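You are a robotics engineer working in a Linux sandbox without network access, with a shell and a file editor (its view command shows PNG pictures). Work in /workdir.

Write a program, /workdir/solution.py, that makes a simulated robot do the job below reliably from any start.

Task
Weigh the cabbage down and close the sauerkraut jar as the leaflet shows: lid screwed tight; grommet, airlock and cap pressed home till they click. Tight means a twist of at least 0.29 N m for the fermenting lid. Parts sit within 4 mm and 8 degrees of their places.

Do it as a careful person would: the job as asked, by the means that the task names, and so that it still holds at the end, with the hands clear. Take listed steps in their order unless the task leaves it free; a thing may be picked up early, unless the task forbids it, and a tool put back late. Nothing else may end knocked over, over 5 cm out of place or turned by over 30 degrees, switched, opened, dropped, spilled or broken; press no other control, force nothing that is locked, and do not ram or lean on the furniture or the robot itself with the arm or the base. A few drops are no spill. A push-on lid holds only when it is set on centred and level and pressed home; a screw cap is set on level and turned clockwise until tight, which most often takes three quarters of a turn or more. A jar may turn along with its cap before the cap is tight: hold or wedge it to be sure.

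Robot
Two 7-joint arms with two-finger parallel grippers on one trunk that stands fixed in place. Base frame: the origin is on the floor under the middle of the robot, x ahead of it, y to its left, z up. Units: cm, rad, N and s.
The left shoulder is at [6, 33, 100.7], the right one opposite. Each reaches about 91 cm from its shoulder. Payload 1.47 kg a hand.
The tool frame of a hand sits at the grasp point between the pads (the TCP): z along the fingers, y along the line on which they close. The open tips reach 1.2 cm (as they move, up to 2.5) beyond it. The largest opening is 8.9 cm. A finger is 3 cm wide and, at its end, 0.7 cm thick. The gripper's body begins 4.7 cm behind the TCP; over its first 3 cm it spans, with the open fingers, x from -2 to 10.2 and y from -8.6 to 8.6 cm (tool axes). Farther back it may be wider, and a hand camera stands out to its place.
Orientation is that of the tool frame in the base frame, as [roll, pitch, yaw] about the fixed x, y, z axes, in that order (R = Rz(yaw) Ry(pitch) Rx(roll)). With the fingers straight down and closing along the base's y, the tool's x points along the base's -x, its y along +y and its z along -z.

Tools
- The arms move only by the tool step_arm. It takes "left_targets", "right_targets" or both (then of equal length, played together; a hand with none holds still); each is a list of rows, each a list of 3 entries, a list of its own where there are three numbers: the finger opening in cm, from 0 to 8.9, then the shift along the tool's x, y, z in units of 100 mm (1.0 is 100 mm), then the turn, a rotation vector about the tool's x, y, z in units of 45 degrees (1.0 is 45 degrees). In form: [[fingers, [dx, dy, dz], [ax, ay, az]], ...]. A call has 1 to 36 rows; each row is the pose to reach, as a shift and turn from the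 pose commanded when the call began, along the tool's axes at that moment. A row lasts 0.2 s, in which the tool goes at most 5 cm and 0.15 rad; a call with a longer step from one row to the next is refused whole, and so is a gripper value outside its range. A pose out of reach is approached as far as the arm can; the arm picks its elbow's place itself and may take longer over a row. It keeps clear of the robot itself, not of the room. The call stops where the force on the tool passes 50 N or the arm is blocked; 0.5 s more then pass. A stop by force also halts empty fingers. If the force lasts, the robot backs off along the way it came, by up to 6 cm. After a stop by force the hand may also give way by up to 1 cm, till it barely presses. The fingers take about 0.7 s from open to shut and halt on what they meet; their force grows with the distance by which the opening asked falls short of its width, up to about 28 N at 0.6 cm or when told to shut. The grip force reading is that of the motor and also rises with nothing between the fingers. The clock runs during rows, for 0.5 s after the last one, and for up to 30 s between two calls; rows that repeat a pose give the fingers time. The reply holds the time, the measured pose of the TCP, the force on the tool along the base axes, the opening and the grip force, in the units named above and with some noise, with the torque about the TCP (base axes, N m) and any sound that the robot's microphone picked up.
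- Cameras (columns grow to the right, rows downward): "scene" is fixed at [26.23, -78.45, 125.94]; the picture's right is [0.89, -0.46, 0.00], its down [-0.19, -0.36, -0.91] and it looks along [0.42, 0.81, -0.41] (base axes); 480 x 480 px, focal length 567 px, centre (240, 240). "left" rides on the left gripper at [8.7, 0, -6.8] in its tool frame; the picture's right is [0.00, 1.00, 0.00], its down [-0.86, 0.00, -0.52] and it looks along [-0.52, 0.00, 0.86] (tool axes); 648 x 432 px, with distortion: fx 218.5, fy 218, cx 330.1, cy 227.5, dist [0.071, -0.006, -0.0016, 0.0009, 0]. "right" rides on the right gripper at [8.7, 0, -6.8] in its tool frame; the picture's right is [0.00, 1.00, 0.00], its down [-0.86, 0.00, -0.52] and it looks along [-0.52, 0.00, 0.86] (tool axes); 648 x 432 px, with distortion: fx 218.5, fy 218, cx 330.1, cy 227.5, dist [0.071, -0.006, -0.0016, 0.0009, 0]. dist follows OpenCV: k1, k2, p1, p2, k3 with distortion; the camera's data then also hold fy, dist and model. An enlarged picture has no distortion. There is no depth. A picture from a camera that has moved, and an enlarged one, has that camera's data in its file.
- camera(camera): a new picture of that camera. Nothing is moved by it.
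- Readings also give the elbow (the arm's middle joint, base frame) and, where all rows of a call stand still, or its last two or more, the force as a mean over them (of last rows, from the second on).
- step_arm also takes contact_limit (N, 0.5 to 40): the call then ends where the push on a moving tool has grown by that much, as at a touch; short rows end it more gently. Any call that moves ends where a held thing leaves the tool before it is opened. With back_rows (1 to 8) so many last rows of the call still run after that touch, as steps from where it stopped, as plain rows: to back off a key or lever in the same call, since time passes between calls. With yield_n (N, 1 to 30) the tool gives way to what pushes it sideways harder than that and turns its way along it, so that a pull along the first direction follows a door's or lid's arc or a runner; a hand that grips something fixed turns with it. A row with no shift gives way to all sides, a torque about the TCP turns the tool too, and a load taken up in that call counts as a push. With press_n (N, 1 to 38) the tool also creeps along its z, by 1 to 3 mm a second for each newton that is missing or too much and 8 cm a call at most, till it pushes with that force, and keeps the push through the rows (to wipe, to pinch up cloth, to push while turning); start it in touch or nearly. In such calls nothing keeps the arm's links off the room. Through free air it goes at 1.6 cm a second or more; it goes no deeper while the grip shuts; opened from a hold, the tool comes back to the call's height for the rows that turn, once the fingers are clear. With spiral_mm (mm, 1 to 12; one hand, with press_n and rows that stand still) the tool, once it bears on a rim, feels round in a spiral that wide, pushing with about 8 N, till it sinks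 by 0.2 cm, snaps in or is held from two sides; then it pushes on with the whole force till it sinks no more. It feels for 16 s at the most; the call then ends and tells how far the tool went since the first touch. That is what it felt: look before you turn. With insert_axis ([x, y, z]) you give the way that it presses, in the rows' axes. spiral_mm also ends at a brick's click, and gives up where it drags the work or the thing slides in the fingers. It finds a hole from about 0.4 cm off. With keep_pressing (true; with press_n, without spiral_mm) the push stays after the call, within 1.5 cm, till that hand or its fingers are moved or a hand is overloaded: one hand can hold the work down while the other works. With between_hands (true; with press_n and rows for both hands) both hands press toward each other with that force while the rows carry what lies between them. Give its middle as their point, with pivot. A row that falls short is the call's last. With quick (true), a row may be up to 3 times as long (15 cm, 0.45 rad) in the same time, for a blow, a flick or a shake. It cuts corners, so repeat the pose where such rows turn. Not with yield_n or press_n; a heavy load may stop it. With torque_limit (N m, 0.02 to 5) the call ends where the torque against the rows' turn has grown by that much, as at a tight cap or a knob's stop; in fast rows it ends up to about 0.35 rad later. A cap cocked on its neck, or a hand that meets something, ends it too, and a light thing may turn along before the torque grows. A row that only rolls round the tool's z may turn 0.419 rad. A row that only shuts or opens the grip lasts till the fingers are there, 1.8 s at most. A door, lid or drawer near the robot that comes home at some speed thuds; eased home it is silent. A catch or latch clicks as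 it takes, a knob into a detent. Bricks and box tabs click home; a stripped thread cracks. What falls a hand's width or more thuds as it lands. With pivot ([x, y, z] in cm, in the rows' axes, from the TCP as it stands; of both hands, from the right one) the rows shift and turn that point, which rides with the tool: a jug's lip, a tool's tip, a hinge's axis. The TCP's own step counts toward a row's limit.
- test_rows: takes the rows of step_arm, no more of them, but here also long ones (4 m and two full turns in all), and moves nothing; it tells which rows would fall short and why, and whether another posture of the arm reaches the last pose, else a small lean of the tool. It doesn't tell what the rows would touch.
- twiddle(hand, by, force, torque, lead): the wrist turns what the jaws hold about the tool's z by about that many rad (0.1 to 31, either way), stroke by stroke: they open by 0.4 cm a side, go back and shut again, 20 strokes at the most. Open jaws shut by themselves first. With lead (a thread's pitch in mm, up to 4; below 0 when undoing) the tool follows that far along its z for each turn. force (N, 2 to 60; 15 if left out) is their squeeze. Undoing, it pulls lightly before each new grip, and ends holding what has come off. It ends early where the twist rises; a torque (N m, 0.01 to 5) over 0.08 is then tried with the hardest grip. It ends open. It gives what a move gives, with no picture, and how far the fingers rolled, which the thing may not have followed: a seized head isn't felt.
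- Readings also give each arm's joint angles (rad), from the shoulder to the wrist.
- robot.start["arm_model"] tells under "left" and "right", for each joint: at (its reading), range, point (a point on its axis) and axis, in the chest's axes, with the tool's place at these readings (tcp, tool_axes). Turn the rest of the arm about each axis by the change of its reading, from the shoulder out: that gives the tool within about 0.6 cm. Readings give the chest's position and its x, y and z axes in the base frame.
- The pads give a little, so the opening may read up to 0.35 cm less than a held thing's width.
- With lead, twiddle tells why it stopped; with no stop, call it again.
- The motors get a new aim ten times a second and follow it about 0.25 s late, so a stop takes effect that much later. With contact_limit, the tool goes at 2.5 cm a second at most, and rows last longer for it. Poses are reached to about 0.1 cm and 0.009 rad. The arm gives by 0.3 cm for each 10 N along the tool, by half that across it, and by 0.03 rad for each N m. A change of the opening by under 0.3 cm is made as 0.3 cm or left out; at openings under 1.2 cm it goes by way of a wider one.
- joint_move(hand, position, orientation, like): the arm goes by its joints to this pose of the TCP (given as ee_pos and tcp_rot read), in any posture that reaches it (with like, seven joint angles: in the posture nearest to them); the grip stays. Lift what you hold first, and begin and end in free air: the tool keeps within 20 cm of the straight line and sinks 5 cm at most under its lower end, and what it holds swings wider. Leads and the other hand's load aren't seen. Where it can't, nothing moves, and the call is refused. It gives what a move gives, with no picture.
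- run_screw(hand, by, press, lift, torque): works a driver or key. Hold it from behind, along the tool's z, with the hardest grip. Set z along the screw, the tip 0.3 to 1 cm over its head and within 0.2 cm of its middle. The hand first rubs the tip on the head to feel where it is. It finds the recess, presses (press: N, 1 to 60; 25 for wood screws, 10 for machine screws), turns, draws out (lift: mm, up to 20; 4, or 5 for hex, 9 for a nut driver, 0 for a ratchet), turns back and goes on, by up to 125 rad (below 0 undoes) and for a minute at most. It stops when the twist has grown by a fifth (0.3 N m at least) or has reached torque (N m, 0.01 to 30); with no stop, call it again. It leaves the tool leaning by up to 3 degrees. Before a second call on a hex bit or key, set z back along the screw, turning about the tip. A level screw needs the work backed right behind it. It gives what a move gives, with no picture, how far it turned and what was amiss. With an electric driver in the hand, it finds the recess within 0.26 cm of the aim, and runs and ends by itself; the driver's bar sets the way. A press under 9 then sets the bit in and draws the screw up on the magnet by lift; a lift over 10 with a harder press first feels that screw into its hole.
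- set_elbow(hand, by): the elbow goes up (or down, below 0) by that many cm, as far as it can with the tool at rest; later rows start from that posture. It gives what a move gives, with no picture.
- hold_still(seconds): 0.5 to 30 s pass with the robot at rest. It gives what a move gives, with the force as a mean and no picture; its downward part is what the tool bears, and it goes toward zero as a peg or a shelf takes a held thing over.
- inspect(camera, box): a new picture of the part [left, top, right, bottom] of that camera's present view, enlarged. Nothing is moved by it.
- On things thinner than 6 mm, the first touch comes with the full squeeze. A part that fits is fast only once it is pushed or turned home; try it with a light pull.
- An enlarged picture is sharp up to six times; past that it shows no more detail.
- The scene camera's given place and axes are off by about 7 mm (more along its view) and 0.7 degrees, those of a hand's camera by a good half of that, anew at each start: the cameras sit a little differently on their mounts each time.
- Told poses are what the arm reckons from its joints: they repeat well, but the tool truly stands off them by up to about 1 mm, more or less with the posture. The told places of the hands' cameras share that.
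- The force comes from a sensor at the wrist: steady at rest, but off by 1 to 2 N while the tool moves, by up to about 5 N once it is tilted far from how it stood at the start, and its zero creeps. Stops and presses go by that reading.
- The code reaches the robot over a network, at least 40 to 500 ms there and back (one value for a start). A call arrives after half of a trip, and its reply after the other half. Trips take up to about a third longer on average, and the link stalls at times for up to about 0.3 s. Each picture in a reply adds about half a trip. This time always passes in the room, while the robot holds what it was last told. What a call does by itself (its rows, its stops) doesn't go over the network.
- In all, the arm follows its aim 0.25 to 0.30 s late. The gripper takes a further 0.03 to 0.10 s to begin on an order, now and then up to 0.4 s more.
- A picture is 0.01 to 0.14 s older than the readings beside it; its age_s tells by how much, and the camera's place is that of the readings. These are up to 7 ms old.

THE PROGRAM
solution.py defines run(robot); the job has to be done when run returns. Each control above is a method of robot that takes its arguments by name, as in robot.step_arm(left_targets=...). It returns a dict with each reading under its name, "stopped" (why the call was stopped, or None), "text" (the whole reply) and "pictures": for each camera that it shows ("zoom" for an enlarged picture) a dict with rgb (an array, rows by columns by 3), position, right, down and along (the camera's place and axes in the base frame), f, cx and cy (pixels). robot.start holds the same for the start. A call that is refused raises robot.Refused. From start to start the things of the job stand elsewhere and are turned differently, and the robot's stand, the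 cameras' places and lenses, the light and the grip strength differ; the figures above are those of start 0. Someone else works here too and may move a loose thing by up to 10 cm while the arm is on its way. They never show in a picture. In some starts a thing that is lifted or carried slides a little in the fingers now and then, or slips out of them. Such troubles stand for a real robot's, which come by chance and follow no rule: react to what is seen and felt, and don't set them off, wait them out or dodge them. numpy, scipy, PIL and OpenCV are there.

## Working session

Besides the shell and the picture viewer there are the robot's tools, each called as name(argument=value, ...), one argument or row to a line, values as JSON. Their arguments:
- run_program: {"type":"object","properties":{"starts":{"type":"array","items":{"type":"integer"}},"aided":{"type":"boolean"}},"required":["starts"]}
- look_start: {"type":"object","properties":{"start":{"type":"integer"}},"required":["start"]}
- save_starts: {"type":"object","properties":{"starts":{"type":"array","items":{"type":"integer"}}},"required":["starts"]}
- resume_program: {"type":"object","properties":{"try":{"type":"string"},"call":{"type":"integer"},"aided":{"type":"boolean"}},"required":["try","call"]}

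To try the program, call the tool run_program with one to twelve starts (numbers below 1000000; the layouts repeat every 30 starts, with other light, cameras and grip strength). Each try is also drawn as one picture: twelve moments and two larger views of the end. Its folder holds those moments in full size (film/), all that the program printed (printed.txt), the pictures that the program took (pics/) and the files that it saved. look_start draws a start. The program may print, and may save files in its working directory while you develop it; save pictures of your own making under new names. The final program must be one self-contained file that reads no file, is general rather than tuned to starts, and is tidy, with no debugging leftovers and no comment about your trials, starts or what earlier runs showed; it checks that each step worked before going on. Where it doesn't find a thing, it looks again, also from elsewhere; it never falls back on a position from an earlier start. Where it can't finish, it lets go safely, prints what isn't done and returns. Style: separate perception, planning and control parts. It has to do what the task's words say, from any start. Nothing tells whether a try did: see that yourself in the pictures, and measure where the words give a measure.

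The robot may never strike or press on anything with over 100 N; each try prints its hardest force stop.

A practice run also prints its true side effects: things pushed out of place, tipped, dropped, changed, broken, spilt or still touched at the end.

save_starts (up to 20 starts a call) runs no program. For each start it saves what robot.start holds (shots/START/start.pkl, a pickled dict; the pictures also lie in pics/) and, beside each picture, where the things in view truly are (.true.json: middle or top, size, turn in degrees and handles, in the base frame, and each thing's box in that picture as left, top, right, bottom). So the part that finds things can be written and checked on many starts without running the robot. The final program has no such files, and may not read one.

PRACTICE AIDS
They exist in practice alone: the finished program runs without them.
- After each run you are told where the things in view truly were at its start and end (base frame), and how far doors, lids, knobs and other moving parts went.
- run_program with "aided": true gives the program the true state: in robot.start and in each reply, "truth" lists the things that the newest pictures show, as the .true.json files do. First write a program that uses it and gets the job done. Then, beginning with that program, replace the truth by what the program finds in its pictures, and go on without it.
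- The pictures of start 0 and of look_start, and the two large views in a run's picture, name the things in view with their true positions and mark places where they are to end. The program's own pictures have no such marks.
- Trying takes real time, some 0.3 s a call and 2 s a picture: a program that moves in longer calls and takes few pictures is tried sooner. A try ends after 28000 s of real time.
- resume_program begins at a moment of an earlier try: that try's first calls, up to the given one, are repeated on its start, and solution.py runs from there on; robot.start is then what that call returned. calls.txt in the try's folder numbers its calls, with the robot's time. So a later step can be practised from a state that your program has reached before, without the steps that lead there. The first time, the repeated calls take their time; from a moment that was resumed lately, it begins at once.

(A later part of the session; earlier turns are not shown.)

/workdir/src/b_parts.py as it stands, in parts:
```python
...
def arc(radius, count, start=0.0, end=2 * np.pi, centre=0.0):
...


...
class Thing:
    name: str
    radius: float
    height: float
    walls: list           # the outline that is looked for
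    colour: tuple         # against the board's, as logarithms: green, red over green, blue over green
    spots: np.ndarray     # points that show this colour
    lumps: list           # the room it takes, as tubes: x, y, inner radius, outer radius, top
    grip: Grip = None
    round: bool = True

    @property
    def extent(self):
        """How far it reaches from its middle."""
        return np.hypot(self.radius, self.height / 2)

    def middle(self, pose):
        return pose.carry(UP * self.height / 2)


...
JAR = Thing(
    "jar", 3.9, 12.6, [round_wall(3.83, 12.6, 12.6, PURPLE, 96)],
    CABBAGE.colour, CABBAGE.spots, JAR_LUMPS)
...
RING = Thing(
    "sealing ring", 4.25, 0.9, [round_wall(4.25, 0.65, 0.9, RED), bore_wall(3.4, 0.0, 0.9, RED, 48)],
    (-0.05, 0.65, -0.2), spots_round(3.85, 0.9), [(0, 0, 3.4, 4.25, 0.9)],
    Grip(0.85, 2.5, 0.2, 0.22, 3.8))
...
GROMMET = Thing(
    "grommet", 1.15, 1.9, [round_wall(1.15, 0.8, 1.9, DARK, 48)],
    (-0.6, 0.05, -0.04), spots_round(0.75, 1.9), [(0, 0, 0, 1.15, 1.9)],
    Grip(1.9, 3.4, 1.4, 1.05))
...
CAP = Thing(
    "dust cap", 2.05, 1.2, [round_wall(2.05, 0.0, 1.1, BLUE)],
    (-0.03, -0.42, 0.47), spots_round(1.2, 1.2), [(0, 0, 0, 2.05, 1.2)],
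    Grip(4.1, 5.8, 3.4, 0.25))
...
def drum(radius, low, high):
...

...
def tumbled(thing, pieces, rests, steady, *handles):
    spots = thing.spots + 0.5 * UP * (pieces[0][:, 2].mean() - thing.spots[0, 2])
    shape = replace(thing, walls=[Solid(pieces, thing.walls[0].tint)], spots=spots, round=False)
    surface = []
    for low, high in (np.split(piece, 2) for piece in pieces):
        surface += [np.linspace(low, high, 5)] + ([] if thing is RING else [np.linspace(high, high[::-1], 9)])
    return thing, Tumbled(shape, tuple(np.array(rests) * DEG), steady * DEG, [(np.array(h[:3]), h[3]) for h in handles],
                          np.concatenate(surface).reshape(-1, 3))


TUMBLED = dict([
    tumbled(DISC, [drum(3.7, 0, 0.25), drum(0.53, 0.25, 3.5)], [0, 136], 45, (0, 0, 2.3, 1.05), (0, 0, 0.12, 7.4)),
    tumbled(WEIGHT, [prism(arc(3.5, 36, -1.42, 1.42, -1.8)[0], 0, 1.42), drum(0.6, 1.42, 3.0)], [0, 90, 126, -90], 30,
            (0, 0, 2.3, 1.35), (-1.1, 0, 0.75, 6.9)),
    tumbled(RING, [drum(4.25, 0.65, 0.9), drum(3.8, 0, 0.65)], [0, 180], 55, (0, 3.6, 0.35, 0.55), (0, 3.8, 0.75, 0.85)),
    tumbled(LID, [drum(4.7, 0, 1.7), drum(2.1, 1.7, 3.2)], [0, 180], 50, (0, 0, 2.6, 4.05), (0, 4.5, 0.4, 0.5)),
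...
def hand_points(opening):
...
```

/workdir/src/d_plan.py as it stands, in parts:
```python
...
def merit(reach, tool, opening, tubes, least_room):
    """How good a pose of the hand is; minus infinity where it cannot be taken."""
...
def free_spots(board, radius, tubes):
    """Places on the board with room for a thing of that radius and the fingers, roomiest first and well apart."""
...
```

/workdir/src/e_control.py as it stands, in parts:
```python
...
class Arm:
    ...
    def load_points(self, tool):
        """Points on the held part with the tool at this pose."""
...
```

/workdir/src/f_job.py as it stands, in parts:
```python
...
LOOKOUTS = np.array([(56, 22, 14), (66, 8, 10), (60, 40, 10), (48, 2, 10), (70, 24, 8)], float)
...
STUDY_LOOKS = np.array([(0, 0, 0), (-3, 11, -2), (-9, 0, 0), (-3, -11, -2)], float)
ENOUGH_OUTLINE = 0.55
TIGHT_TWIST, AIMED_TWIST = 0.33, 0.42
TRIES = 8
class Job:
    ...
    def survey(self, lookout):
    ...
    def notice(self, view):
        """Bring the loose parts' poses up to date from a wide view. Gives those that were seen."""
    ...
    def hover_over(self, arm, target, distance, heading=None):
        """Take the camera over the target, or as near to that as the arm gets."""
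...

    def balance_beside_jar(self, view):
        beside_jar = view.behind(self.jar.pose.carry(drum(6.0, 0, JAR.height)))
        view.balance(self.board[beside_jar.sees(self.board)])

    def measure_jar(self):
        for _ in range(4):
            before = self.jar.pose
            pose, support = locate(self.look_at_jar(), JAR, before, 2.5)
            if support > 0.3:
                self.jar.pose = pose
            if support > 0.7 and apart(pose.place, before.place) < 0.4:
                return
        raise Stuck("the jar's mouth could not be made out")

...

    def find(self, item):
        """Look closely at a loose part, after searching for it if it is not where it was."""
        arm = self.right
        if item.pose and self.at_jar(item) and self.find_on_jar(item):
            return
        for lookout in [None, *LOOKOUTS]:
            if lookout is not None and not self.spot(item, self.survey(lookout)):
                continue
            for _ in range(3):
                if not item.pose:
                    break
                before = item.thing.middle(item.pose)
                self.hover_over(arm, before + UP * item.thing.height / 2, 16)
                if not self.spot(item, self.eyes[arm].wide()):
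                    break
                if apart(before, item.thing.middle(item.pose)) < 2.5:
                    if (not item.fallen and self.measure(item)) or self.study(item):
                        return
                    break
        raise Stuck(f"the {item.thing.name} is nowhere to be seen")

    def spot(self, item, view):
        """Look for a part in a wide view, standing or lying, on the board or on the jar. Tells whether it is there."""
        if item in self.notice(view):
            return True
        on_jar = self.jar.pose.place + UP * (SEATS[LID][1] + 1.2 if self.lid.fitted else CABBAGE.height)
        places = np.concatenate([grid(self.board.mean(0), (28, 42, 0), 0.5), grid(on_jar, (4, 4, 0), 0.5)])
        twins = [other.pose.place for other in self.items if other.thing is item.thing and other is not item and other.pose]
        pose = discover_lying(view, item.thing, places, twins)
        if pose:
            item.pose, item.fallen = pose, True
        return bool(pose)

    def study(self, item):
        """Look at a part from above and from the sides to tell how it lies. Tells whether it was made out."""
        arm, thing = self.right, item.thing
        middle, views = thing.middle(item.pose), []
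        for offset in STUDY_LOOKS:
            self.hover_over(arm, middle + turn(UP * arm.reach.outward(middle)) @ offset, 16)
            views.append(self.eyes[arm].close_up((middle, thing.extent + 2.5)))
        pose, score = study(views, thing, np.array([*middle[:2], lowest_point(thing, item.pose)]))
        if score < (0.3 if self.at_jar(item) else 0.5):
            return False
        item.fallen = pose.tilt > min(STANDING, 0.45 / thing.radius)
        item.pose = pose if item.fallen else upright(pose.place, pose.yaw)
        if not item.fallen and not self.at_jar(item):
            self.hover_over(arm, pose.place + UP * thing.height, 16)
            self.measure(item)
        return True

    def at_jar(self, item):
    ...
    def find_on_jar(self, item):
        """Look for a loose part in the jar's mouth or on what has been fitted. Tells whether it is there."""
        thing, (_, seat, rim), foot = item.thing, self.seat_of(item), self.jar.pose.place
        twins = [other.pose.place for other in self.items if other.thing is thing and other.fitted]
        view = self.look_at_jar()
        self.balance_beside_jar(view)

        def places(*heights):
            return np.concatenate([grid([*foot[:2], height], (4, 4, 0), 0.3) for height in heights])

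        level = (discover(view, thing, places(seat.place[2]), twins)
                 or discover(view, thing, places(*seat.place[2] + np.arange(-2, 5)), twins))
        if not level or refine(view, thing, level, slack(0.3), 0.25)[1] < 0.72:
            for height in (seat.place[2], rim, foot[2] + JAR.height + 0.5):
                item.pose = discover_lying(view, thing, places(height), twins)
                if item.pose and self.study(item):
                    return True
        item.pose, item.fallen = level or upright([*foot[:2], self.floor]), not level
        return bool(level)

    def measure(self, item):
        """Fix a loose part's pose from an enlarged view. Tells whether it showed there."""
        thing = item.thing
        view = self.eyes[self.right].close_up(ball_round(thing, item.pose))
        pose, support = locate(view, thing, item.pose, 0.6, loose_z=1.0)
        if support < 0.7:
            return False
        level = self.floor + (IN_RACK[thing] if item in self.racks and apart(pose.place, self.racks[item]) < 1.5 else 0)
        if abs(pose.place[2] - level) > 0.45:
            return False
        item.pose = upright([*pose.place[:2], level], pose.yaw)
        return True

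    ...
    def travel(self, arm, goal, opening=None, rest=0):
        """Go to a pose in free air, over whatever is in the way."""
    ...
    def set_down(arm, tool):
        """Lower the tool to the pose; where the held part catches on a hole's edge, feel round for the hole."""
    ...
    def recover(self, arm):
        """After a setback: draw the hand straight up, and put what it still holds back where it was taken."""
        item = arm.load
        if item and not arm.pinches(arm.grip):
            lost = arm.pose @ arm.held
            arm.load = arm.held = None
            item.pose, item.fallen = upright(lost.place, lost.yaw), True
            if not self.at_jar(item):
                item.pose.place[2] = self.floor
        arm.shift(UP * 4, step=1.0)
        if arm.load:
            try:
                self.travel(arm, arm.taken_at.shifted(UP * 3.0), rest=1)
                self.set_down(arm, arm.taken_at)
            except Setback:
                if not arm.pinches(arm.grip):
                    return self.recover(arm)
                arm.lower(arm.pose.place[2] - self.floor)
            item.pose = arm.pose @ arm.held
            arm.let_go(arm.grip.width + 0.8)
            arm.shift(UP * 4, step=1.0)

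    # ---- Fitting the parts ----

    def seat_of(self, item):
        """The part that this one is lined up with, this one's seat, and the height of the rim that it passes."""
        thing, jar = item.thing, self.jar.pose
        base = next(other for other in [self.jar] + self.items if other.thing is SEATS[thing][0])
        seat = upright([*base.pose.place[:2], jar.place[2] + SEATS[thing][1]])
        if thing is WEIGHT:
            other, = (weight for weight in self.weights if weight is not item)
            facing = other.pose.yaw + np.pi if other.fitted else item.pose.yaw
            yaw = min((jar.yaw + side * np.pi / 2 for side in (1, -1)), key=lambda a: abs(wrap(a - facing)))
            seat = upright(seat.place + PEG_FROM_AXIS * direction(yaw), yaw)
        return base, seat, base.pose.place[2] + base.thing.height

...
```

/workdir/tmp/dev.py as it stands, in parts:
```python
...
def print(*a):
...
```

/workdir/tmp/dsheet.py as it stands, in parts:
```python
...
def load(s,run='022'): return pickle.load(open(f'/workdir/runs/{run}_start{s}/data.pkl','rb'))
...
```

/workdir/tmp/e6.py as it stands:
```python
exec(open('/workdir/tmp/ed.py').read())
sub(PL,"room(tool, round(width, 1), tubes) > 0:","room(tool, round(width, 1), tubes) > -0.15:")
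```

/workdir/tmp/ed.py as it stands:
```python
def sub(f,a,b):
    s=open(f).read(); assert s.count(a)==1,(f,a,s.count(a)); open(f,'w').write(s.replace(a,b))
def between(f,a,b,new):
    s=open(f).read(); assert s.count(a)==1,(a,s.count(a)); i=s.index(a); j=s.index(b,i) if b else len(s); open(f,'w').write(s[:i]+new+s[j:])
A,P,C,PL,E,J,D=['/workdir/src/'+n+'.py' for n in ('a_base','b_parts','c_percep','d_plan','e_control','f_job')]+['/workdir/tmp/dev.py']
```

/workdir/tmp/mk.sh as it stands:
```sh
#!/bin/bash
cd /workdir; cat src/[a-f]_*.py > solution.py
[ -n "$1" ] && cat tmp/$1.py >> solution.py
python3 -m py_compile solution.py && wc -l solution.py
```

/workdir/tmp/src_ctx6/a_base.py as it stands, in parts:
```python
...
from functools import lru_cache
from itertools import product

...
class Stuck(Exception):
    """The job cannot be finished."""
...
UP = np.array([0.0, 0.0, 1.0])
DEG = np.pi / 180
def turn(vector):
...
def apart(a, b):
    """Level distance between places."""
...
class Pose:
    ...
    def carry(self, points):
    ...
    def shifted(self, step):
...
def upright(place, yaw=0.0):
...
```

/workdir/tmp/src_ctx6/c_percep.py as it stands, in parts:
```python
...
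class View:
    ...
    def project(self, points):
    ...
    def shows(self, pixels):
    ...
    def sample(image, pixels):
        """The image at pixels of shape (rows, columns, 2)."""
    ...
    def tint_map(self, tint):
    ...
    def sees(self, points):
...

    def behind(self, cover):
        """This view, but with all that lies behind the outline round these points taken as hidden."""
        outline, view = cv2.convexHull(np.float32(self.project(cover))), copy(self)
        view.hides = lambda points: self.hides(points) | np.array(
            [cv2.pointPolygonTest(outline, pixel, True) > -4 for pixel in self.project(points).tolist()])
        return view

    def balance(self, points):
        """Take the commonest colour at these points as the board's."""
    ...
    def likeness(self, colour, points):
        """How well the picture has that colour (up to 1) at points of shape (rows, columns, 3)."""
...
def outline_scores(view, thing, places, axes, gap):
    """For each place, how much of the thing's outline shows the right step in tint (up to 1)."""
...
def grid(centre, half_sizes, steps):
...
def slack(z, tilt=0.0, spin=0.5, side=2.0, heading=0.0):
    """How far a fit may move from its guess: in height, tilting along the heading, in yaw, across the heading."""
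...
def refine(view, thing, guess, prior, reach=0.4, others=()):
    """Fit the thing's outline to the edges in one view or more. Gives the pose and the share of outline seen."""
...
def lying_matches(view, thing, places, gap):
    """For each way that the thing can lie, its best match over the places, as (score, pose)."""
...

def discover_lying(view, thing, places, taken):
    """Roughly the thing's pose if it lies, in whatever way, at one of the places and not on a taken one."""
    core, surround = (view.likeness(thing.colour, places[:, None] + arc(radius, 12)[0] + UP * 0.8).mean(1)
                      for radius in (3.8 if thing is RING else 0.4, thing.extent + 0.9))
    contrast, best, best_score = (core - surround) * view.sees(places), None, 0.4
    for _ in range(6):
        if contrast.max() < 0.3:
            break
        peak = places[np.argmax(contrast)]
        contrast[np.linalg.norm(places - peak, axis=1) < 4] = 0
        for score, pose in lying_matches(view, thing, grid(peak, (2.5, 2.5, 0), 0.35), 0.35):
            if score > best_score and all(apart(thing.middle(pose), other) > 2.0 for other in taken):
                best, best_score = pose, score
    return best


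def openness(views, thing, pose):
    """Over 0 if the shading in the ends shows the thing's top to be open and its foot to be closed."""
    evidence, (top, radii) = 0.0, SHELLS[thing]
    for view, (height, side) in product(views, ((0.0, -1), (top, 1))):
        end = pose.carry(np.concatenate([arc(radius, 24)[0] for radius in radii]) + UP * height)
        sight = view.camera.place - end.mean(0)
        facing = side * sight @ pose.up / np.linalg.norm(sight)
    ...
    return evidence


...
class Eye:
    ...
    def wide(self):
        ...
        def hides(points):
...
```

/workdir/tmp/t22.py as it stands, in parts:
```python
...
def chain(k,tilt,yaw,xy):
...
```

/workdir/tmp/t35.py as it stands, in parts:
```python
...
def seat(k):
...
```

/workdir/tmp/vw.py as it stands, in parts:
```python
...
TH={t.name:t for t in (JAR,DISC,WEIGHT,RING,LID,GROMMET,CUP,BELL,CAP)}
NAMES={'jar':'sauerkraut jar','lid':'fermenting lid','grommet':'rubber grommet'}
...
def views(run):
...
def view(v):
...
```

View /workdir/tmp/o.png

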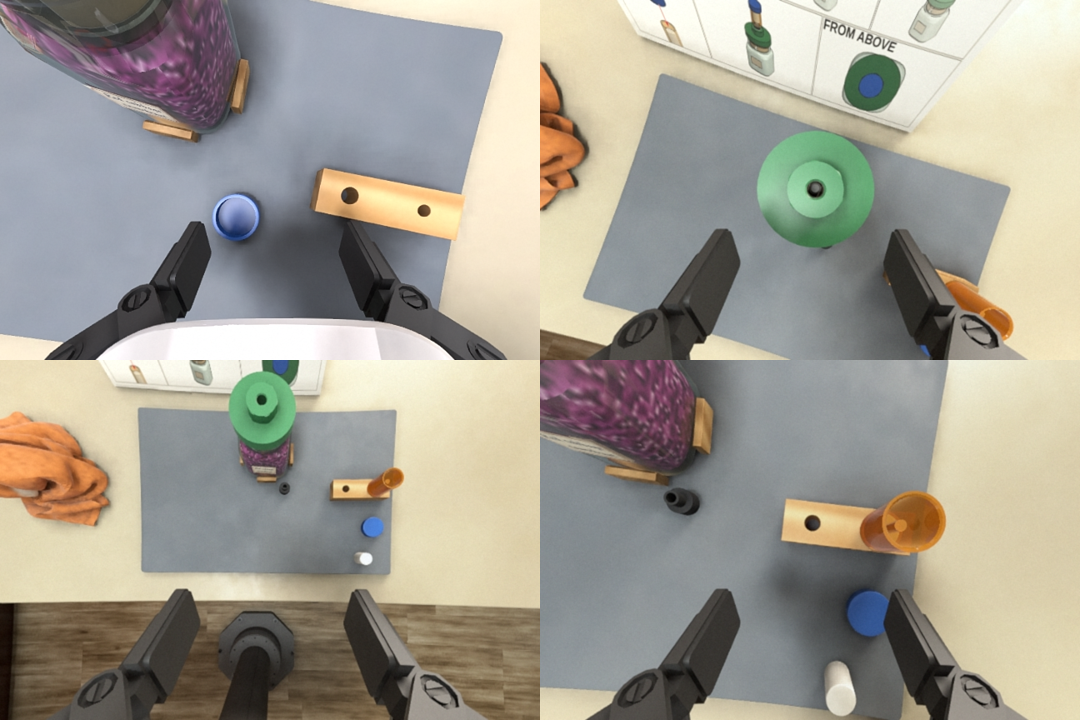

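```bash
cd /workdir; cat > tmp/t47.py <<'E'
exec(open('/workdir/tmp/vw.py').read())
def board_of(run): return pickle.load(open(sorted(glob.glob(f'/workdir/runs/{run}/ck_*'))[0],'rb'))['board']
for run,thing,ns in (('054_start63',CAP,(440,442,444,446)),('054_start68',CAP,None),('054_start61',GROMMET,(285,287,289,293))):
    V=views(run); B=board_of(run)
    for n in ns or [n for n in V if n>414]:
        v=V[n]; w=view(v); w.balance(B); t=[t for t in v['truth'] if t['name']==NAMES.get(thing.name,thing.name)]
        places=grid(B.mean(0),(28,42,0),.5)
        core,sur=(w.likeness(thing.colour,places[:,None]+arc(r,12)[0]+UP*.8).mean(1) for r in (.4,thing.extent+.9))
        c=(core-sur)*w.sees(places); print(run,n,v['who'],t and (t[0]['centre'],t[0]['tilt']))
        if t:
            p=np.array([*t[0]['centre'][:2],B[0,2]])
            print('    true: like by radius',[round(float(w.likeness(thing.colour,(p+arc(r,12)[0]+UP*.8)[None]).mean()),2) for r in (0,.4,.8,1.2,1.6,1.9,thing.extent+.9)],[(round(float(s),2),round(q.tilt/DEG)) for s,q in lying_matches(w,thing,grid(p,(1,1,0),.35),.35)])
        for _ in range(4):
            if c.max()<.3: break
            pk=places[np.argmax(c)]; m=c.max(); c[np.linalg.norm(places-pk,axis=1)<4]=0
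            print('    ',pk,round(m,2),[(round(float(s),2),round(q.tilt/DEG)) for s,q in lying_matches(w,thing,grid(pk,(2.5,2.5,0),.35),.35)])
E
python3 tmp/t47.py
```

```text
054_start63 440 find ([70.1, -16.1, 75.6], 180)
    true: like by radius [0.41, 0.4, 0.35, 0.28, 0.2, 0.39, 0.13] []
054_start63 442 survey ([70.1, -16.1, 75.6], 180)
    true: like by radius [0.83, 0.81, 0.76, 0.69, 0.63, 0.65, 0.16] [(0.84, 0), (0.58, 90), (0.86, 180)]
     [ 69.91 -16.03  75.01] 0.65 [(0.84, 0), (0.57, 90), (0.86, 180)]
     [ 98.41 -11.03  75.01] 0.53 [(0.39, 90)]
054_start63 444 find ([70.1, -16.1, 75.6], 180)
    true: like by radius [0.38, 0.39, 0.42, 0.45, 0.46, 0.52, 0.16] [(0.43, 0), (0.34, 90), (0.43, 180)]
     [ 70.91 -17.53  75.01] 0.41 [(0.28, 0), (0.31, 90), (0.27, 180)]
054_start63 446 survey ([70.1, -16.1, 75.6], 180)
    true: like by radius [0.34, 0.34, 0.33, 0.32, 0.38, 0.41, 0.16] []
     [97.91 -9.53 75.01] 0.56 [(0.29, 0), (0.49, 90), (0.28, 180)]
     [98.91 21.47 75.01] 0.49 [(0.0, 90)]
054_start68 418 find ([68.2, -18.3, 75.6], 180)
    true: like by radius [0.25, 0.26, 0.23, 0.14, 0.09, 0.35, 0.11] []
     [ 69.88 -18.46  74.93] 0.3 []
054_start68 420 survey ([68.2, -18.3, 75.6], 180)
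    true: like by radius [0.85, 0.84, 0.78, 0.72, 0.68, 0.61, 0.16] [(0.87, 0), (0.65, 90), (0.88, 180)]
     [ 68.38 -18.46  74.93] 0.68 [(0.87, 0), (0.63, 90), (0.88, 180)]
054_start68 422 find ([68.2, -18.3, 75.6], 180)
    true: like by radius [0.43, 0.44, 0.43, 0.43, 0.45, 0.58, 0.15] [(0.35, 0), (0.37, 90), (0.34, 180)]
     [ 69.38 -19.46  74.93] 0.45 [(0.34, 0), (0.33, 90), (0.33, 180)]
054_start68 424 survey ([68.2, -18.3, 75.6], 180)
    true: like by radius [0.25, 0.25, 0.25, 0.25, 0.3, 0.33, 0.16] []
     [101.38 -18.96  74.93] 0.55 [(0.33, 0), (0.46, 90), (0.33, 180)]
054_start68 426 find ([68.2, -18.3, 75.6], 180)
    true: like by radius [0.05, 0.05, 0.05, 0.05, 0.05, 0.05, 0.05] []
     [100.88 -19.46  74.93] 0.48 [(0.42, 90)]
054_start68 428 study ([68.2, -18.3, 75.6], 180)
    true: like by radius [1.0, 1.0, 1.0, 1.0, 1.0, 1.0, 1.0] [(0.0, 0), (0.0, 90), (0.0, 180)]
054_start68 431 find ([68.2, -18.3, 75.6], 180)
    true: like by radius [0.06, 0.05, 0.05, 0.05, 0.05, 0.05, 0.06] []
     [100.88 -18.96  74.93] 0.53 [(0.14, 0), (0.47, 90), (0.14, 180)]
054_start68 433 study ([68.2, -18.3, 75.6], 180)
    true: like by radius [1.0, 1.0, 1.0, 1.0, 1.0, 1.0, 1.0] [(0.0, 0), (0.0, 90), (0.0, 180)]
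054_start68 436 find ([68.2, -18.3, 75.6], 180)
    true: like by radius [0.06, 0.05, 0.06, 0.06, 0.06, 0.06, 0.06] []
     [100.38 -19.46  74.93] 0.54 [(0.11, 0), (0.45, 90), (0.14, 180)]
054_start68 438 study ([68.2, -18.3, 75.6], 180)
    true: like by radius [1.0, 1.0, 1.0, 1.0, 1.0, 1.0, 1.0] [(0.0, 0), (0.0, 90), (0.0, 180)]
054_start68 441 find ([68.2, -18.3, 75.6], 180)
    true: like by radius [0.05, 0.06, 0.06, 0.06, 0.06, 0.06, 0.06] []
     [101.38 -18.96  74.93] 0.54 [(0.15, 0), (0.47, 90), (0.18, 180)]
054_start68 443 study ([68.2, -18.3, 75.6], 180)
    true: like by radius [1.0, 1.0, 1.0, 1.0, 1.0, 1.0, 1.0] [(0.0, 0), (0.0, 90), (0.0, 180)]
054_start68 446 find ([68.2, -18.3, 75.6], 180)
    true: like by radius [0.05, 0.05, 0.05, 0.05, 0.05, 0.05, 0.05] []
     [100.88 -18.96  74.93] 0.52 [(0.15, 0), (0.45, 90), (0.14, 180)]
054_start68 448 study ([68.2, -18.3, 75.6], 180)
    true: like by radius [1.0, 1.0, 1.0, 1.0, 1.0, 1.0, 1.0] [(0.0, 0), (0.0, 90), (0.0, 180)]
054_start68 451 find ([68.2, -18.3, 75.6], 180)
    true: like by radius [0.05, 0.05, 0.06, 0.06, 0.06, 0.06, 0.06] []
     [100.88 -18.96  74.93] 0.53 [(0.15, 0), (0.46, 90), (0.14, 180)]
054_start68 453 study ([68.2, -18.3, 75.6], 180)
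    true: like by radius [1.0, 1.0, 1.0, 1.0, 1.0, 1.0, 1.0] [(0.0, 0), (0.0, 90), (0.0, 180)]
054_start68 456 find ([68.2, -18.3, 75.6], 180)
    true: like by radius [0.05, 0.06, 0.06, 0.05, 0.05, 0.05, 0.05] []
     [100.88 -18.96  74.93] 0.51 [(0.15, 0), (0.45, 90), (0.15, 180)]
054_start68 458 study ([68.2, -18.3, 75.6], 180)
    true: like by radius [1.0, 1.0, 1.0, 1.0, 1.0, 1.0, 1.0] [(0.0, 0), (0.0, 90), (0.0, 180)]
054_start68 461 find ([68.2, -18.3, 75.6], 180)
    true: like by radius [0.05, 0.05, 0.05, 0.06, 0.05, 0.06, 0.06] []
     [100.88 -19.46  74.93] 0.51 [(0.12, 0), (0.43, 90), (0.14, 180)]
054_start68 463 study ([68.2, -18.3, 75.6], 180)
    true: like by radius [1.0, 1.0, 1.0, 1.0, 1.0, 1.0, 1.0] [(0.0, 0), (0.0, 90), (0.0, 180)]
054_start61 285 survey ([74.7, -12.8, 75.9], 180)
    true: like by radius [0.85, 0.68, 0.91, 0.87, 0.62, 0.6, 0.51] [(0.9, 0), (0.86, 90), (0.92, 180)]
     [ 84.77 -13.93  74.92] 0.6 [(0.17, 0), (0.34, 90), (0.19, 180)]
     [ 78.77 -13.93  74.92] 0.54 [(0.26, 0), (0.42, 90), (0.29, 180)]
     [77.27 -6.43 74.92] 0.45 [(0.21, 0), (0.42, 90), (0.21, 180)]
     [82.27 -9.93 74.92] 0.43 [(0.25, 90)]
054_start61 287 find ([74.7, -12.8, 75.9], 180)
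    true: like by radius [0.32, 0.51, 0.72, 0.66, 0.7, 0.53, 0.49] [(0.93, 0), (0.85, 90), (0.92, 180)]
     [ 85.77 -12.93  74.92] 0.53 [(0.25, 0), (0.3, 90), (0.24, 180)]
     [ 70.77 -30.93  74.92] 0.48 [(0.39, 0), (0.48, 90), (0.39, 180)]
     [ 81.77 -15.43  74.92] 0.48 [(0.24, 0), (0.31, 90), (0.22, 180)]
     [ 76.77 -12.43  74.92] 0.46 [(0.95, 0), (0.9, 90), (0.92, 180)]
054_start61 289 find ([74.7, -12.8, 75.9], 180)
    true: like by radius [0.54, 0.61, 0.95, 0.86, 0.64, 0.6, 0.58] [(0.89, 0), (0.78, 90), (0.87, 180)]
     [81.77 -8.43 74.92] 0.69 [(0.17, 0), (0.26, 90), (0.23, 180)]
     [ 78.77 -13.43  74.92] 0.59 [(0.25, 0), (0.39, 90), (0.3, 180)]
     [ 86.77 -13.93  74.92] 0.5 [(0.21, 0), (0.24, 90), (0.25, 180)]
     [ 71.27 -26.43  74.92] 0.5 [(0.4, 0), (0.55, 90), (0.45, 180)]
054_start61 293 survey ([74.7, -12.8, 75.9], 180)
    true: like by radius [0.34, 0.55, 0.93, 0.82, 0.65, 0.6, 0.49] [(0.91, 0), (0.94, 90), (0.92, 180)]
     [ 49.77 -23.43  74.92] 0.7 [(0.4, 0), (0.55, 90), (0.45, 180)]
     [ 50.27 -10.93  74.92] 0.57 [(0.41, 0), (0.52, 90), (0.47, 180)]
     [ 49.77 -18.93  74.92] 0.55 [(0.4, 0), (0.53, 90), (0.45, 180)]
     [ 84.77 -13.93  74.92] 0.52 [(0.28, 0), (0.3, 90), (0.28, 180)]
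```

```bash
cd /workdir; cat > tmp/t48.py <<'E'
"""lost-part search over recorded wide views"""
exec(open('/workdir/tmp/vw.py').read())
import time
from multiprocessing import Pool
if len(sys.argv)>1: exec(open(sys.argv[1]).read())
SH=np.array([6,-33,100.7])
def cases():
    out=[]
    for d in sorted(glob.glob('/workdir/runs/0[45]*')):
        if not os.path.exists(d+'/views.pkl') or not glob.glob(d+'/ck_*') or d.split('/')[-1][:3] not in('042','047','048','051','053','054'): continue
        run=d.split('/')[-1]
        try: V=views(run)
        except Exception: continue
        W=[n for n in V if V[n]['who'] in('find','survey') and V[n]['truth']]; seen={}
        for k,n in enumerate(W):
            for th in TUMBLED:
                T=[t for t in V[n]['truth'] if t['name']==NAMES.get(th.name,th.name) and t['centre'][2]<81]
                lying=[t for t in T if t.get('tilt',0)>20]
                key=(th.name,V[n]['who'],tuple(np.round(lying[0]['centre'])) if lying else 0)
                if lying and seen.get(key,0)<2 and seen.get(th.name,0)<6: seen[key]=seen.get(key,0)+1; seen[th.name]=seen.get(th.name,0)+1; out.append((run,n,th.name,'lying'))
                elif not lying and V[n]['who']=='survey' and n>20 and hash((n,len(th.name),int(run[-2:])))%5==0: out.append((run,n,th.name,'up' if T else 'absent'))
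    return out
def one(c):
    run,n,name,kind=c; th=TH[name]; v=views(run)[n]; w=view(v); B=pickle.load(open(sorted(glob.glob(f'/workdir/runs/{run}/ck_*'))[0],'rb'))['board']; w.balance(B)
    T=[t for t in v['truth'] if t['name']==NAMES.get(name,name) and t['centre'][2]<81]
    places=grid(B.mean(0),(28,42,0),.5); places=places[apart(places,SH)<88]; t0=time.process_time()
    score,pose=lying_best(w,th,places,[])
    vis=any(w.sees(np.array(t['centre'])[None])[0] for t in T)
    ok=pose is not None and any(apart(th.middle(pose),t['centre'])<2.5 for t in T)
    return c,score,ok,vis,None if pose is None else th.middle(pose),[t['centre'] for t in T],time.process_time()-t0
if __name__=='__main__':
    if not os.path.exists('tmp/cases.pkl'): pickle.dump(cases(),open('tmp/cases.pkl','wb'))
    C=pickle.load(open('tmp/cases.pkl','rb'))
    with Pool(2) as p: R=p.map(one,C)
    for name in TH:
        r=[x for x in R if x[0][2]==name]
        if r: print(f'{name:13s} right lying',np.sort([x[1] for x in r if x[2] and x[0][3]=='lying'])[:7],'up',np.sort([x[1] for x in r if x[2] and x[0][3]=='up'])[:4],'false',-np.sort([-x[1] for x in r if not x[2]])[:6],'n',len(r))
    for x in R:
        if not x[2] and (x[3] or x[1]>.6): print(x[0],'%.2f'%x[1],'vis' if x[3] else '',x[4],x[5])
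    print('cpu',max(x[6] for x in R))
E
cat > tmp/v1.py <<'E'
def search(view, thing, places, attitudes, gap, keep=1, spacing=None):
    found = []
    for axes in attitudes:
        alike = view.likeness(thing.colour, places[:, None] + thing.spots @ axes.T).mean(1)**0.5
        likely = places[alike > 0.45]
        if len(likely):
            scores = outline_scores(view, thing, likely, axes, gap) * np.minimum(1, alike[alike > 0.45] / 0.7)
            found += [(scores[k], Pose(likely[k], axes)) for k in np.argsort(-scores)[:40 * keep]]
    return sorted(found, key=lambda match: -match[0])[:1]
def lying_best(view, thing, places, taken):
    places = places[view.sees(places)]
    core, surround = (places[:, None] + arc(radius, 12)[0] + UP * 0.8 for radius in (3.8 if thing is RING else 0.6, thing.extent + 0.9))
    inner, outer = (np.median(view.sample(view.tint_map(thing.walls[0].tint), view.project(ring)), axis=1) for ring in (core, surround))
    contrast = np.minimum(inner - outer, 1.5) * view.likeness(thing.colour, core).mean(1) ** 0.5
    best, best_score = None, 0.0
    for _ in range(8):
        if contrast.max() < 0.25:
            break
        peak = places[np.argmax(contrast)]
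        contrast[np.linalg.norm(places - peak, axis=1) < 4] = 0
        for score, pose in lying_matches(view, thing, grid(peak, (2.5, 2.5, 0), 0.35), 0.35):
            if score > best_score and all(apart(thing.middle(pose), other) > 2.0 for other in taken):
                best, best_score = pose, score
    return best_score, best
E
export OMP_NUM_THREADS=1; time python3 tmp/t48.py tmp/v1.py
```

```text
press disc    right lying [0.65 0.72 0.98 1.   1.   1.  ] up [] false [0.59 0.53 0.5  0.5  0.48 0.46] n 13
half weight   right lying [] up [1. 1.] false [0.7  0.68] n 4
sealing ring  right lying [0.36 0.6  0.93 0.99 1.   1.   1.  ] up [0.97] false [0.23 0.2  0.  ] n 16
lid           right lying [0.08 0.4  1.   1.  ] up [0.94 0.96 0.98 0.99] false [0.54 0.51 0.49] n 11
grommet       right lying [0.82 0.82 0.86 0.89 0.94 0.96 0.98] up [1. 1. 1.] false [0.97 0.83 0.72 0.7 ] n 20
airlock cup   right lying [0.84 0.86 0.87 0.89 0.92 0.93 0.94] up [0.98] false [0.65 0.41 0.39] n 15
float bell    right lying [0.96 0.98 0.99 0.99 1.   1.   1.  ] up [0.77 0.8  0.84 0.85] false [] n 15
dust cap      right lying [0.43 0.47 0.64 0.72 0.74 0.94 0.97] up [1. 1. 1.] false [0. 0. 0. 0. 0.] n 15
('042_start18', 48, 'grommet', 'lying') 0.70  [ 69.46 -41.06  76.06] [[67.6, 1.2, 76.1]]
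('042_start18', 70, 'grommet', 'lying') 0.72  [ 60.91 -38.91  75.87] [[67.6, 1.2, 76.1]]
('048_start47', 78, 'press disc', 'lying') 0.48 vis [54.66 10.83 76.63] [[67.4, -12.2, 76.5]]
('051_start45', 91, 'half weight', 'up') 0.68 vis [ 75.02 -29.7   76.03] [[62.5, 12.4, 76.5]]
('051_start45', 91, 'airlock cup', 'up') 0.65 vis [ 74.77 -33.6   76.56] [[74.0, -30.8, 78.9]]
('053_start48', 8, 'grommet', 'lying') 0.83 vis [81.71 -9.03 75.91] [[79.6, -16.6, 76.1]]
('054_start61', 275, 'grommet', 'lying') 0.97 vis [81.77 -8.93 75.87] [[74.7, -12.8, 75.9]]
('054_start61', 315, 'half weight', 'absent') 0.70  [ 74.27 -24.78  76.29] []
('054_start68', 424, 'dust cap', 'lying') 0.00 vis None [[68.2, -18.3, 75.6]]
cpu 1.3271242959999996
real	0m18.338s
user	0m33.428s
sys	0m0.933s
```

```bash
cd /workdir; cat > tmp/e7.py <<'E'
exec(open('/workdir/tmp/ed.py').read())
sub(P,"""    round: bool = True

""","""    round: bool = True
    shaded: bool = False  # its colour may stray farther than usual

""")
sub(P,"spots=spots, round=False)","spots=spots, round=False, shaded=True)")
sub(C,"""        alike = view.likeness(thing.colour, places[:, None] + thing.spots @ axes.T).mean(1)
""","""        alike = view.likeness(thing.colour, places[:, None] + thing.spots @ axes.T).mean(1) ** (0.45 if thing.shaded else 1)
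""")
between(C,"def discover_lying(","def openness(",'''def discover_lying(view, thing, places, taken):
    """Roughly the thing's pose if it lies, in whatever way, at one of the places and not on a taken one."""
    core, surround = (places[:, None] + arc(radius, 12)[0] + UP * 0.8
                      for radius in (3.8 if thing is RING else 0.6, thing.extent + 0.9))
    inner, outer = (np.median(view.sample(view.tint_map(thing.walls[0].tint), view.project(ring)), axis=1)
                    for ring in (core, surround))
    contrast = np.minimum(inner - outer, 1.5) * np.sqrt(view.likeness(thing.colour, core).mean(1)) * view.sees(places)
    best, best_score = None, 0.4
    for _ in range(10):
        if contrast.max() < 0.25:
            break
        peak = places[np.argmax(contrast)]
        contrast[apart(places, peak) < 4] = 0
        for score, pose in lying_matches(view, thing, grid(peak, (2.5, 2.5, 0), 0.35), 0.35):
            if score > best_score and all(apart(thing.middle(pose), other) > 2.0 for other in taken):
                best, best_score = pose, score
    return best


''')
sub(C,"""        view.hides = lambda points: self.hides(points) | np.array(
            [cv2.pointPolygonTest(outline, pixel, True) > -4 for pixel in self.project(points).tolist()])
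""","""        view.hides = lambda points: self.hides(points) | np.array(
            [cv2.pointPolygonTest(outline, pixel, True) > -margin for pixel in self.project(points).tolist()])
""")
sub(C,"    def behind(self, cover):","    def behind(self, cover, margin=4):")
between(J,"    def find(self, item):","    def study(self, item):",'''    def find(self, item):
        """Look closely at a loose part, after searching for it if it is not where it was."""
        searches = [self.find_on_board, self.find_on_jar]
        if item.pose and self.at_jar(item):
            searches.reverse()
        if not any(look(item) for look in searches):
            raise Stuck(f"the {item.thing.name} is nowhere to be seen")

    def find_on_board(self, item):
        """Look where the part was, then from each lookout in turn. Tells whether it was made out."""
        arm, ruled_out = self.right, []
        for lookout in ([None] if item.pose else []) + list(LOOKOUTS):
            if lookout is not None and not self.spot(item, self.survey(lookout), ruled_out):
                continue
            for _ in range(3):
                before = item.thing.middle(item.pose)
                self.hover_over(arm, before + UP * item.thing.height / 2, 16)
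                if not self.spot(item, self.eyes[arm].wide(), ruled_out) and lookout is None:
                    break
                if apart(before, item.thing.middle(item.pose)) < 2.5:
                    if (not item.fallen and self.measure(item)) or self.study(item):
                        return True
                    ruled_out.append(before)
                    break
        return False

    def spot(self, item, view, ruled_out):
        """Look for a part on the board in a wide view, standing or lying. Tells whether it shows."""
        if item in self.notice(view):
            return True
        places = grid(self.board.mean(0), (28, 42, 0), 0.5)
        places = places[apart(places, self.right.reach.shoulder) < FARTHEST]
        twins = [other.pose.place for other in self.items if other.thing is item.thing and other is not item and other.pose]
        pose = discover_lying(self.beside_jar(view), item.thing, places, twins + ruled_out)
        if pose:
            item.pose, item.fallen = pose, True
        return bool(pose)

''')
between(J,"    def balance_beside_jar(self","    def measure_jar(",'''    def beside_jar(self, view):
        return view.behind(self.jar.pose.carry(drum(5.0, 0, JAR.height + 0.5)), margin=0)

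    def balance_beside_jar(self, view):
        view.balance(self.board[self.beside_jar(view).sees(self.board) & (apart(self.board, self.jar.pose.place) > 7)])

''')
sub(J,"""        item.pose, item.fallen = level or upright([*foot[:2], self.floor]), not level
""","""        item.pose, item.fallen = level, not level
""")
sub(J,"facing = other.pose.yaw + np.pi if other.fitted else item.pose.yaw","facing = other.pose.yaw + np.pi if other.fitted else (item.pose or jar).yaw")
sub(J,"ENOUGH_OUTLINE = 0.55\n","FARTHEST = 88.0       # from the shoulder, for anything that the hand is to take\nENOUGH_OUTLINE = 0.55\n")
E
python3 tmp/e7.py; cat > tmp/v2.py <<'E'
def lying_best(view, thing, places, taken):
    v=view.behind(upright([81.5,-9,75]).carry(drum(5.0,0,13.1)),0)
    p=discover_lying(v,thing,places,taken)
    return (0 if p is None else max(s for s,_ in lying_matches(v,thing,grid([*thing.middle(p)[:2],places[0,2]],(.4,.4,0),.35),.35))),p
E
OMP_NUM_THREADS=1 python3 tmp/t48.py tmp/v2.py;  sed -n '/DRILL drop dust/,$p' runs/054_start67/log.txt | grep -v CONTACT | cut -c1-150 | head -14;  sed -n '/DRILL drop dust/,$p' runs/054_start67/log.txt | grep -v CONTACT | cut -c1-150 | tail -12
```

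```text
press disc    right lying [0.64 0.72 0.99 1.   1.   1.  ] up [] false [0.55 0.53 0.48 0.46 0.46 0.45] n 13
half weight   right lying [] up [1. 1.] false [0.7  0.62] n 4
sealing ring  right lying [0.55 0.85 0.93 0.94 0.98 0.99 1.  ] up [0.97] false [0 0 0 0] n 16
lid           right lying [0.42 1.   1.  ] up [0.94 0.96 0.99 0.99] false [0 0 0 0] n 11
grommet       right lying [0.81 0.83 0.86 0.89 0.94 0.96 0.98] up [1. 1. 1.] false [0.72 0.68 0.5  0.45] n 20
airlock cup   right lying [0.85 0.87 0.9  0.9  0.93 0.94 0.94] up [0.98] false [ 0.66 -0.   -0.  ] n 15
float bell    right lying [0.96 0.98 0.99 0.99 1.   1.   1.  ] up [0.77 0.79 0.84 0.85] false [] n 15
dust cap      right lying [0.4  0.55 0.6  0.66 0.67 0.94 0.97] up [1. 1. 1.] false [0 0 0 0 0] n 15
('042_start18', 48, 'grommet', 'lying') 0.68  [ 69.46 -41.06  76.06] [[67.6, 1.2, 76.1]]
('042_start18', 70, 'grommet', 'lying') 0.72  [ 63.01 -38.91  76.06] [[67.6, 1.2, 76.1]]
('048_start47', 78, 'press disc', 'lying') 0.46 vis [54.66 10.83 76.63] [[67.4, -12.2, 76.5]]
('051_start45', 91, 'half weight', 'up') 0.62 vis [ 75.02 -29.7   76.03] [[62.5, 12.4, 76.5]]
('051_start45', 91, 'airlock cup', 'up') 0.66 vis [ 74.77 -33.6   76.56] [[74.0, -30.8, 78.9]]
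('053_start48', 8, 'grommet', 'lying') 0.50 vis [ 67.96 -28.88  76.1 ] [[79.6, -16.6, 76.1]]
('054_start61', 275, 'grommet', 'lying') 0.45 vis [ 77.12 -33.13  76.07] [[74.7, -12.8, 75.9]]
('054_start61', 315, 'half weight', 'absent') 0.70  [ 74.27 -24.78  76.29] []
('054_start68', 424, 'dust cap', 'lying') 0.00 vis None [[68.2, -18.3, 75.6]]
('054_start69', 126, 'sealing ring', 'lying') 0.00 vis None [[78.1, -18.9, 75.4]]
cpu 1.761831062999999
   [358] DRILL drop dust cap at [81.61 -9.24 96.32]
Trying again: the dust cap slipped out of the fingers.
   [362] misfit      ust cap [81.56 -9.49 95.44] s 0.88 d [-0.   -0.27  0.45] tilt 0.0 err [ 0.06 -0.09  0.04] Ttilt 21
The dust cap does not sit right yet.
   [368] pick_up     ust cap [81.57 -9.48 95.38] s 0.79 d [ 0.01  0.02 -0.02] tilt 0.0 err [ 0.07 -0.08 -0.02] Ttilt 21
   [370] pick_up h 20->20 lean 42 goal [81.57 -9.22 94.99] merit 4.2 w 4.2 f 22.4 q [ 0.2  -0.13  0.45]
   [372] HELD        ust cap [80.81 -9.89 97.75] s 0.61 d [-0.04  0.01 -0.  ] tilt 0.0 err [ 0.11 -0.09 -0.05] Ttilt 23
   [372] measure_bas ock cup [81.59 -9.19 88.59] s 1.00 d [0.02 0.03 0.  ] tilt 0 err [ 0.09 -0.19  0.04] Ttilt 0
   [380] lower left 2.02 foot [81.3  -9.12 96.44]
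The dust cap has caught on the rim; lining it up again.
   [383] HELD        ust cap [80.58 -9.68 97.6 ] s 0.62 d [-0.01 -0.01  0.  ] tilt 0.9 err [ 0.09 -0.09 -0.1 ] Ttilt 22
   [383] measure_bas ock cup [81.57 -9.18 88.59] s 1.00 d [-0.02  0.02  0.  ] tilt 0 err [ 0.07 -0.18  0.04] Ttilt 0
   [391] lower left 2.02 foot [81.6  -9.19 96.42]
The dust cap has caught on the rim; lining it up again.
   [462] lower left 1.16 foot [81.5  -9.07 96.44]
   [466] lower left 1.22 foot [81.31 -9.27 96.44]
   [470] lower left 1.19 foot [81.19 -9.55 96.37]
   [475] lower left 0.60 foot [81.56 -9.78 95.87]
   [479] misfit      ust cap [81.58 -9.77 95.14] s 0.67 d [ 0.04 -0.57  0.15] tilt 0.0 err [ 0.08 -0.07 -0.26] Ttilt 29
The dust cap does not sit right yet.
   [489] STUDY dust cap mid [81.6  -9.85 96.06] tilt 29.4 az -83 score 0.80 open -0.50 err [ 0.1  -0.15  0.06] Ttilt 29
   TIP dust cap 29->0 w 4.1 h 40 lean 25 -> h 30 lean 8 spot [68.59  4.16 74.98] drop 0.14 merit 2.6 cpu 1.4
Trying again: the fingers missed the dust cap.
   [505] STUDY dust cap mid [ 81.82 -10.47  95.67] tilt 47.3 az -80 score 0.45 open -0.23 err [ 0.02 -0.17 -0.03] Ttilt 48
Not finished: the dust cap has fallen where the hand cannot take it. Not fitted: dust cap.
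cpu 44 s
```

```bash
cd /workdir; cat > tmp/e8.py <<'E'
exec(open('/workdir/tmp/ed.py').read())
between(J,"        if not level or refine(view, thing, level","    def measure(self",'''        inside = level and level.place[2] < foot[2] + JAR.height - 2.5
        if not inside or refine(view, thing, level, slack(0.3), 0.25)[1] < 0.72:
            lying = (discover_lying(view, thing, places(height), twins) for height in (seat.place[2], rim, foot[2] + JAR.height))
            for item.pose in filter(None, chain([level], lying)):
                if self.study(item):
                    return True
        item.pose, item.fallen = level, not level
        return bool(level)

''')
sub(A,"from itertools import product","from itertools import chain, product")
sub(J,"""                self.travel(arm, arm.taken_at.shifted(UP * 3.0), rest=1)
                self.set_down(arm, arm.taken_at)
""","""                back = self.way_back(arm)
                self.travel(arm, back.shifted(UP * 3.0), rest=1)
                self.set_down(arm, back)
""")
sub(J,'''and put what it still holds back where it was taken."""''','''and set down what it still holds."""''')
sub(J,"""    # ---- Fitting the parts ----
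""",'''    def way_back(self, arm):
        """The tool's pose that has the held part where it was taken or, if that was on the jar, free on the board."""
        item, tubes = arm.load, self.tubes(without=arm.load)
        if not self.at_jar(item):
            return arm.taken_at
        lowest = min(arm.load_points(arm.taken_at)[:, 2].min(), arm.taken_at.carry(hand_points(arm.grip.width))[:, 2].min() - 0.2)
        tools = [arm.taken_at.shifted(spot - [*item.thing.middle(item.pose)[:2], lowest])
                 for spot in free_spots(self.board, item.thing.extent, tubes)]
        return max([arm.taken_at] + tools,
                   key=lambda tool: merit(arm.reach, tool, arm.grip.opening, tubes, 0.2) - 10 * (tool is arm.taken_at))

    # ---- Fitting the parts ----
''')
sub(J,'''            for item.pose in filter(None, chain([level], lying)):
                if self.study(item):
''','''            for guess in filter(None, chain([level], lying)):
                item.pose = guess
                if self.study(item):
''')
E
python3 tmp/e8.py; tmp/mk.sh dev; sed -n '/DRILL drop seal/,$p' runs/054_start62/log.txt | cut -c1-170 | head -22; ls runs/054_start62/*.pkl runs/054_start67/*cap.pkl; cat tmp/x_up.py
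```

```text
2138 solution.py
   [165] DRILL drop sealing ring at [ 79.22 -14.3   89.41]
Trying again: the sealing ring slipped out of the fingers.
   [169] misfit      ng ring [81.22 -9.35 86.51] s 0.22 d [-0.31 -0.27 -0.34] tilt 0.0 err [ 4.12  9.15 11.56] Ttilt 180
The sealing ring does not sit right yet.
   [185] STUDY sealing ring mid [ 77.08 -18.53  75.34] tilt 179.2 az 129 score 0.92 open 0.00 err [-0.02 -0.03 -0.06] Ttilt 180
   TIP sealing ring 179->55 w 0.55 h -60 lean 65 -> h 130 lean -59 spot [65.52 -5.74 74.93] drop 3.01 merit -7.1 cpu 1.2
   [190] take w 0.45 f 25.6 q [ 1.19  1.68 -1.35  1.26  0.4   0.91  1.55]
   UNWIND from [ 1.21  1.63 -1.36  1.31  0.38  0.91  1.51]
   [193] unwind [ 0.25  0.1  -0.04  1.85  0.01  0.66 -0.01]
   [199] lower left 0.11 foot [66.74 -7.14 80.87]
   [216] STUDY sealing ring mid [60.61 -8.85 75.35] tilt 179.5 az 178 score 0.92 open 0.00 err [ 0.01 -0.05 -0.05] Ttilt 180
   TIP sealing ring 179->55 w 0.55 h 20 lean 65 -> h 110 lean -59 spot [65.52 -5.74 74.93] drop 3.09 merit -5.7 cpu 2.1
   [220] take w 0.45 f 25.7 q [ 0.46  0.88  0.13  2.27  0.24 -1.16 -0.1 ]
   UNWIND from [ 0.46  0.78  0.14  2.33  0.26 -1.11 -0.11]
   [223] unwind [ 0.43  0.1   0.06  1.85 -0.01  0.65  0.01]
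   [228] lower left 0.01 foot [66.12 -7.43 80.86]
   [243] STUDY sealing ring mid [69.42 -7.25 75.32] tilt 179.5 az 143 score 0.92 open 0.00 err [ 0.02 -0.05 -0.08] Ttilt 180
   TIP sealing ring 179->55 w 0.55 h 0 lean 65 -> h 110 lean -60 spot [65.52 -5.74 74.93] drop 3.10 merit -5.8 cpu 1.5
   [246] take w 0.39 f 25.6 q [ 1.04  1.11 -0.42  1.76  0.89 -0.66  0.01]
   UNWIND from [ 1.06  1.03 -0.44  1.8   0.91 -0.63 -0.03]
   [249] unwind [ 0.55  0.1  -0.11  1.85  0.03  0.65 -0.02]
   [254] lower left 0.02 foot [66.14 -7.55 80.93]
runs/054_start62/ck_115_half_weight.pkl
runs/054_start62/ck_155_sealing_ring.pkl
runs/054_start62/ck_28_press_disc.pkl
runs/054_start62/ck_95_half_weight.pkl
runs/054_start62/views.pkl
runs/054_start67/ck_346_dust_cap.pkl

def _up(s,item):
    for _ in range(5):
        try:
            s.find(item)
            if not item.fallen: _print(item.thing.name,'stands',_T['n']); return
            s.stand_up(s.right,item)
        except Setback as e: _print('setback',e); s.recover(s.right)
        except Stuck as e: _print('stuck',e); return
def _do(s):
    _load(s)
    L=(s.grommet,s.lid,s.bell,s.cup)
    for it in L: it.fallen=True
    s.cap.pose=None; s.cap.fallen=True
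    for it in L[:2]: _up(s,it)
    _save(s,'tidy')
Job.do=_do
```

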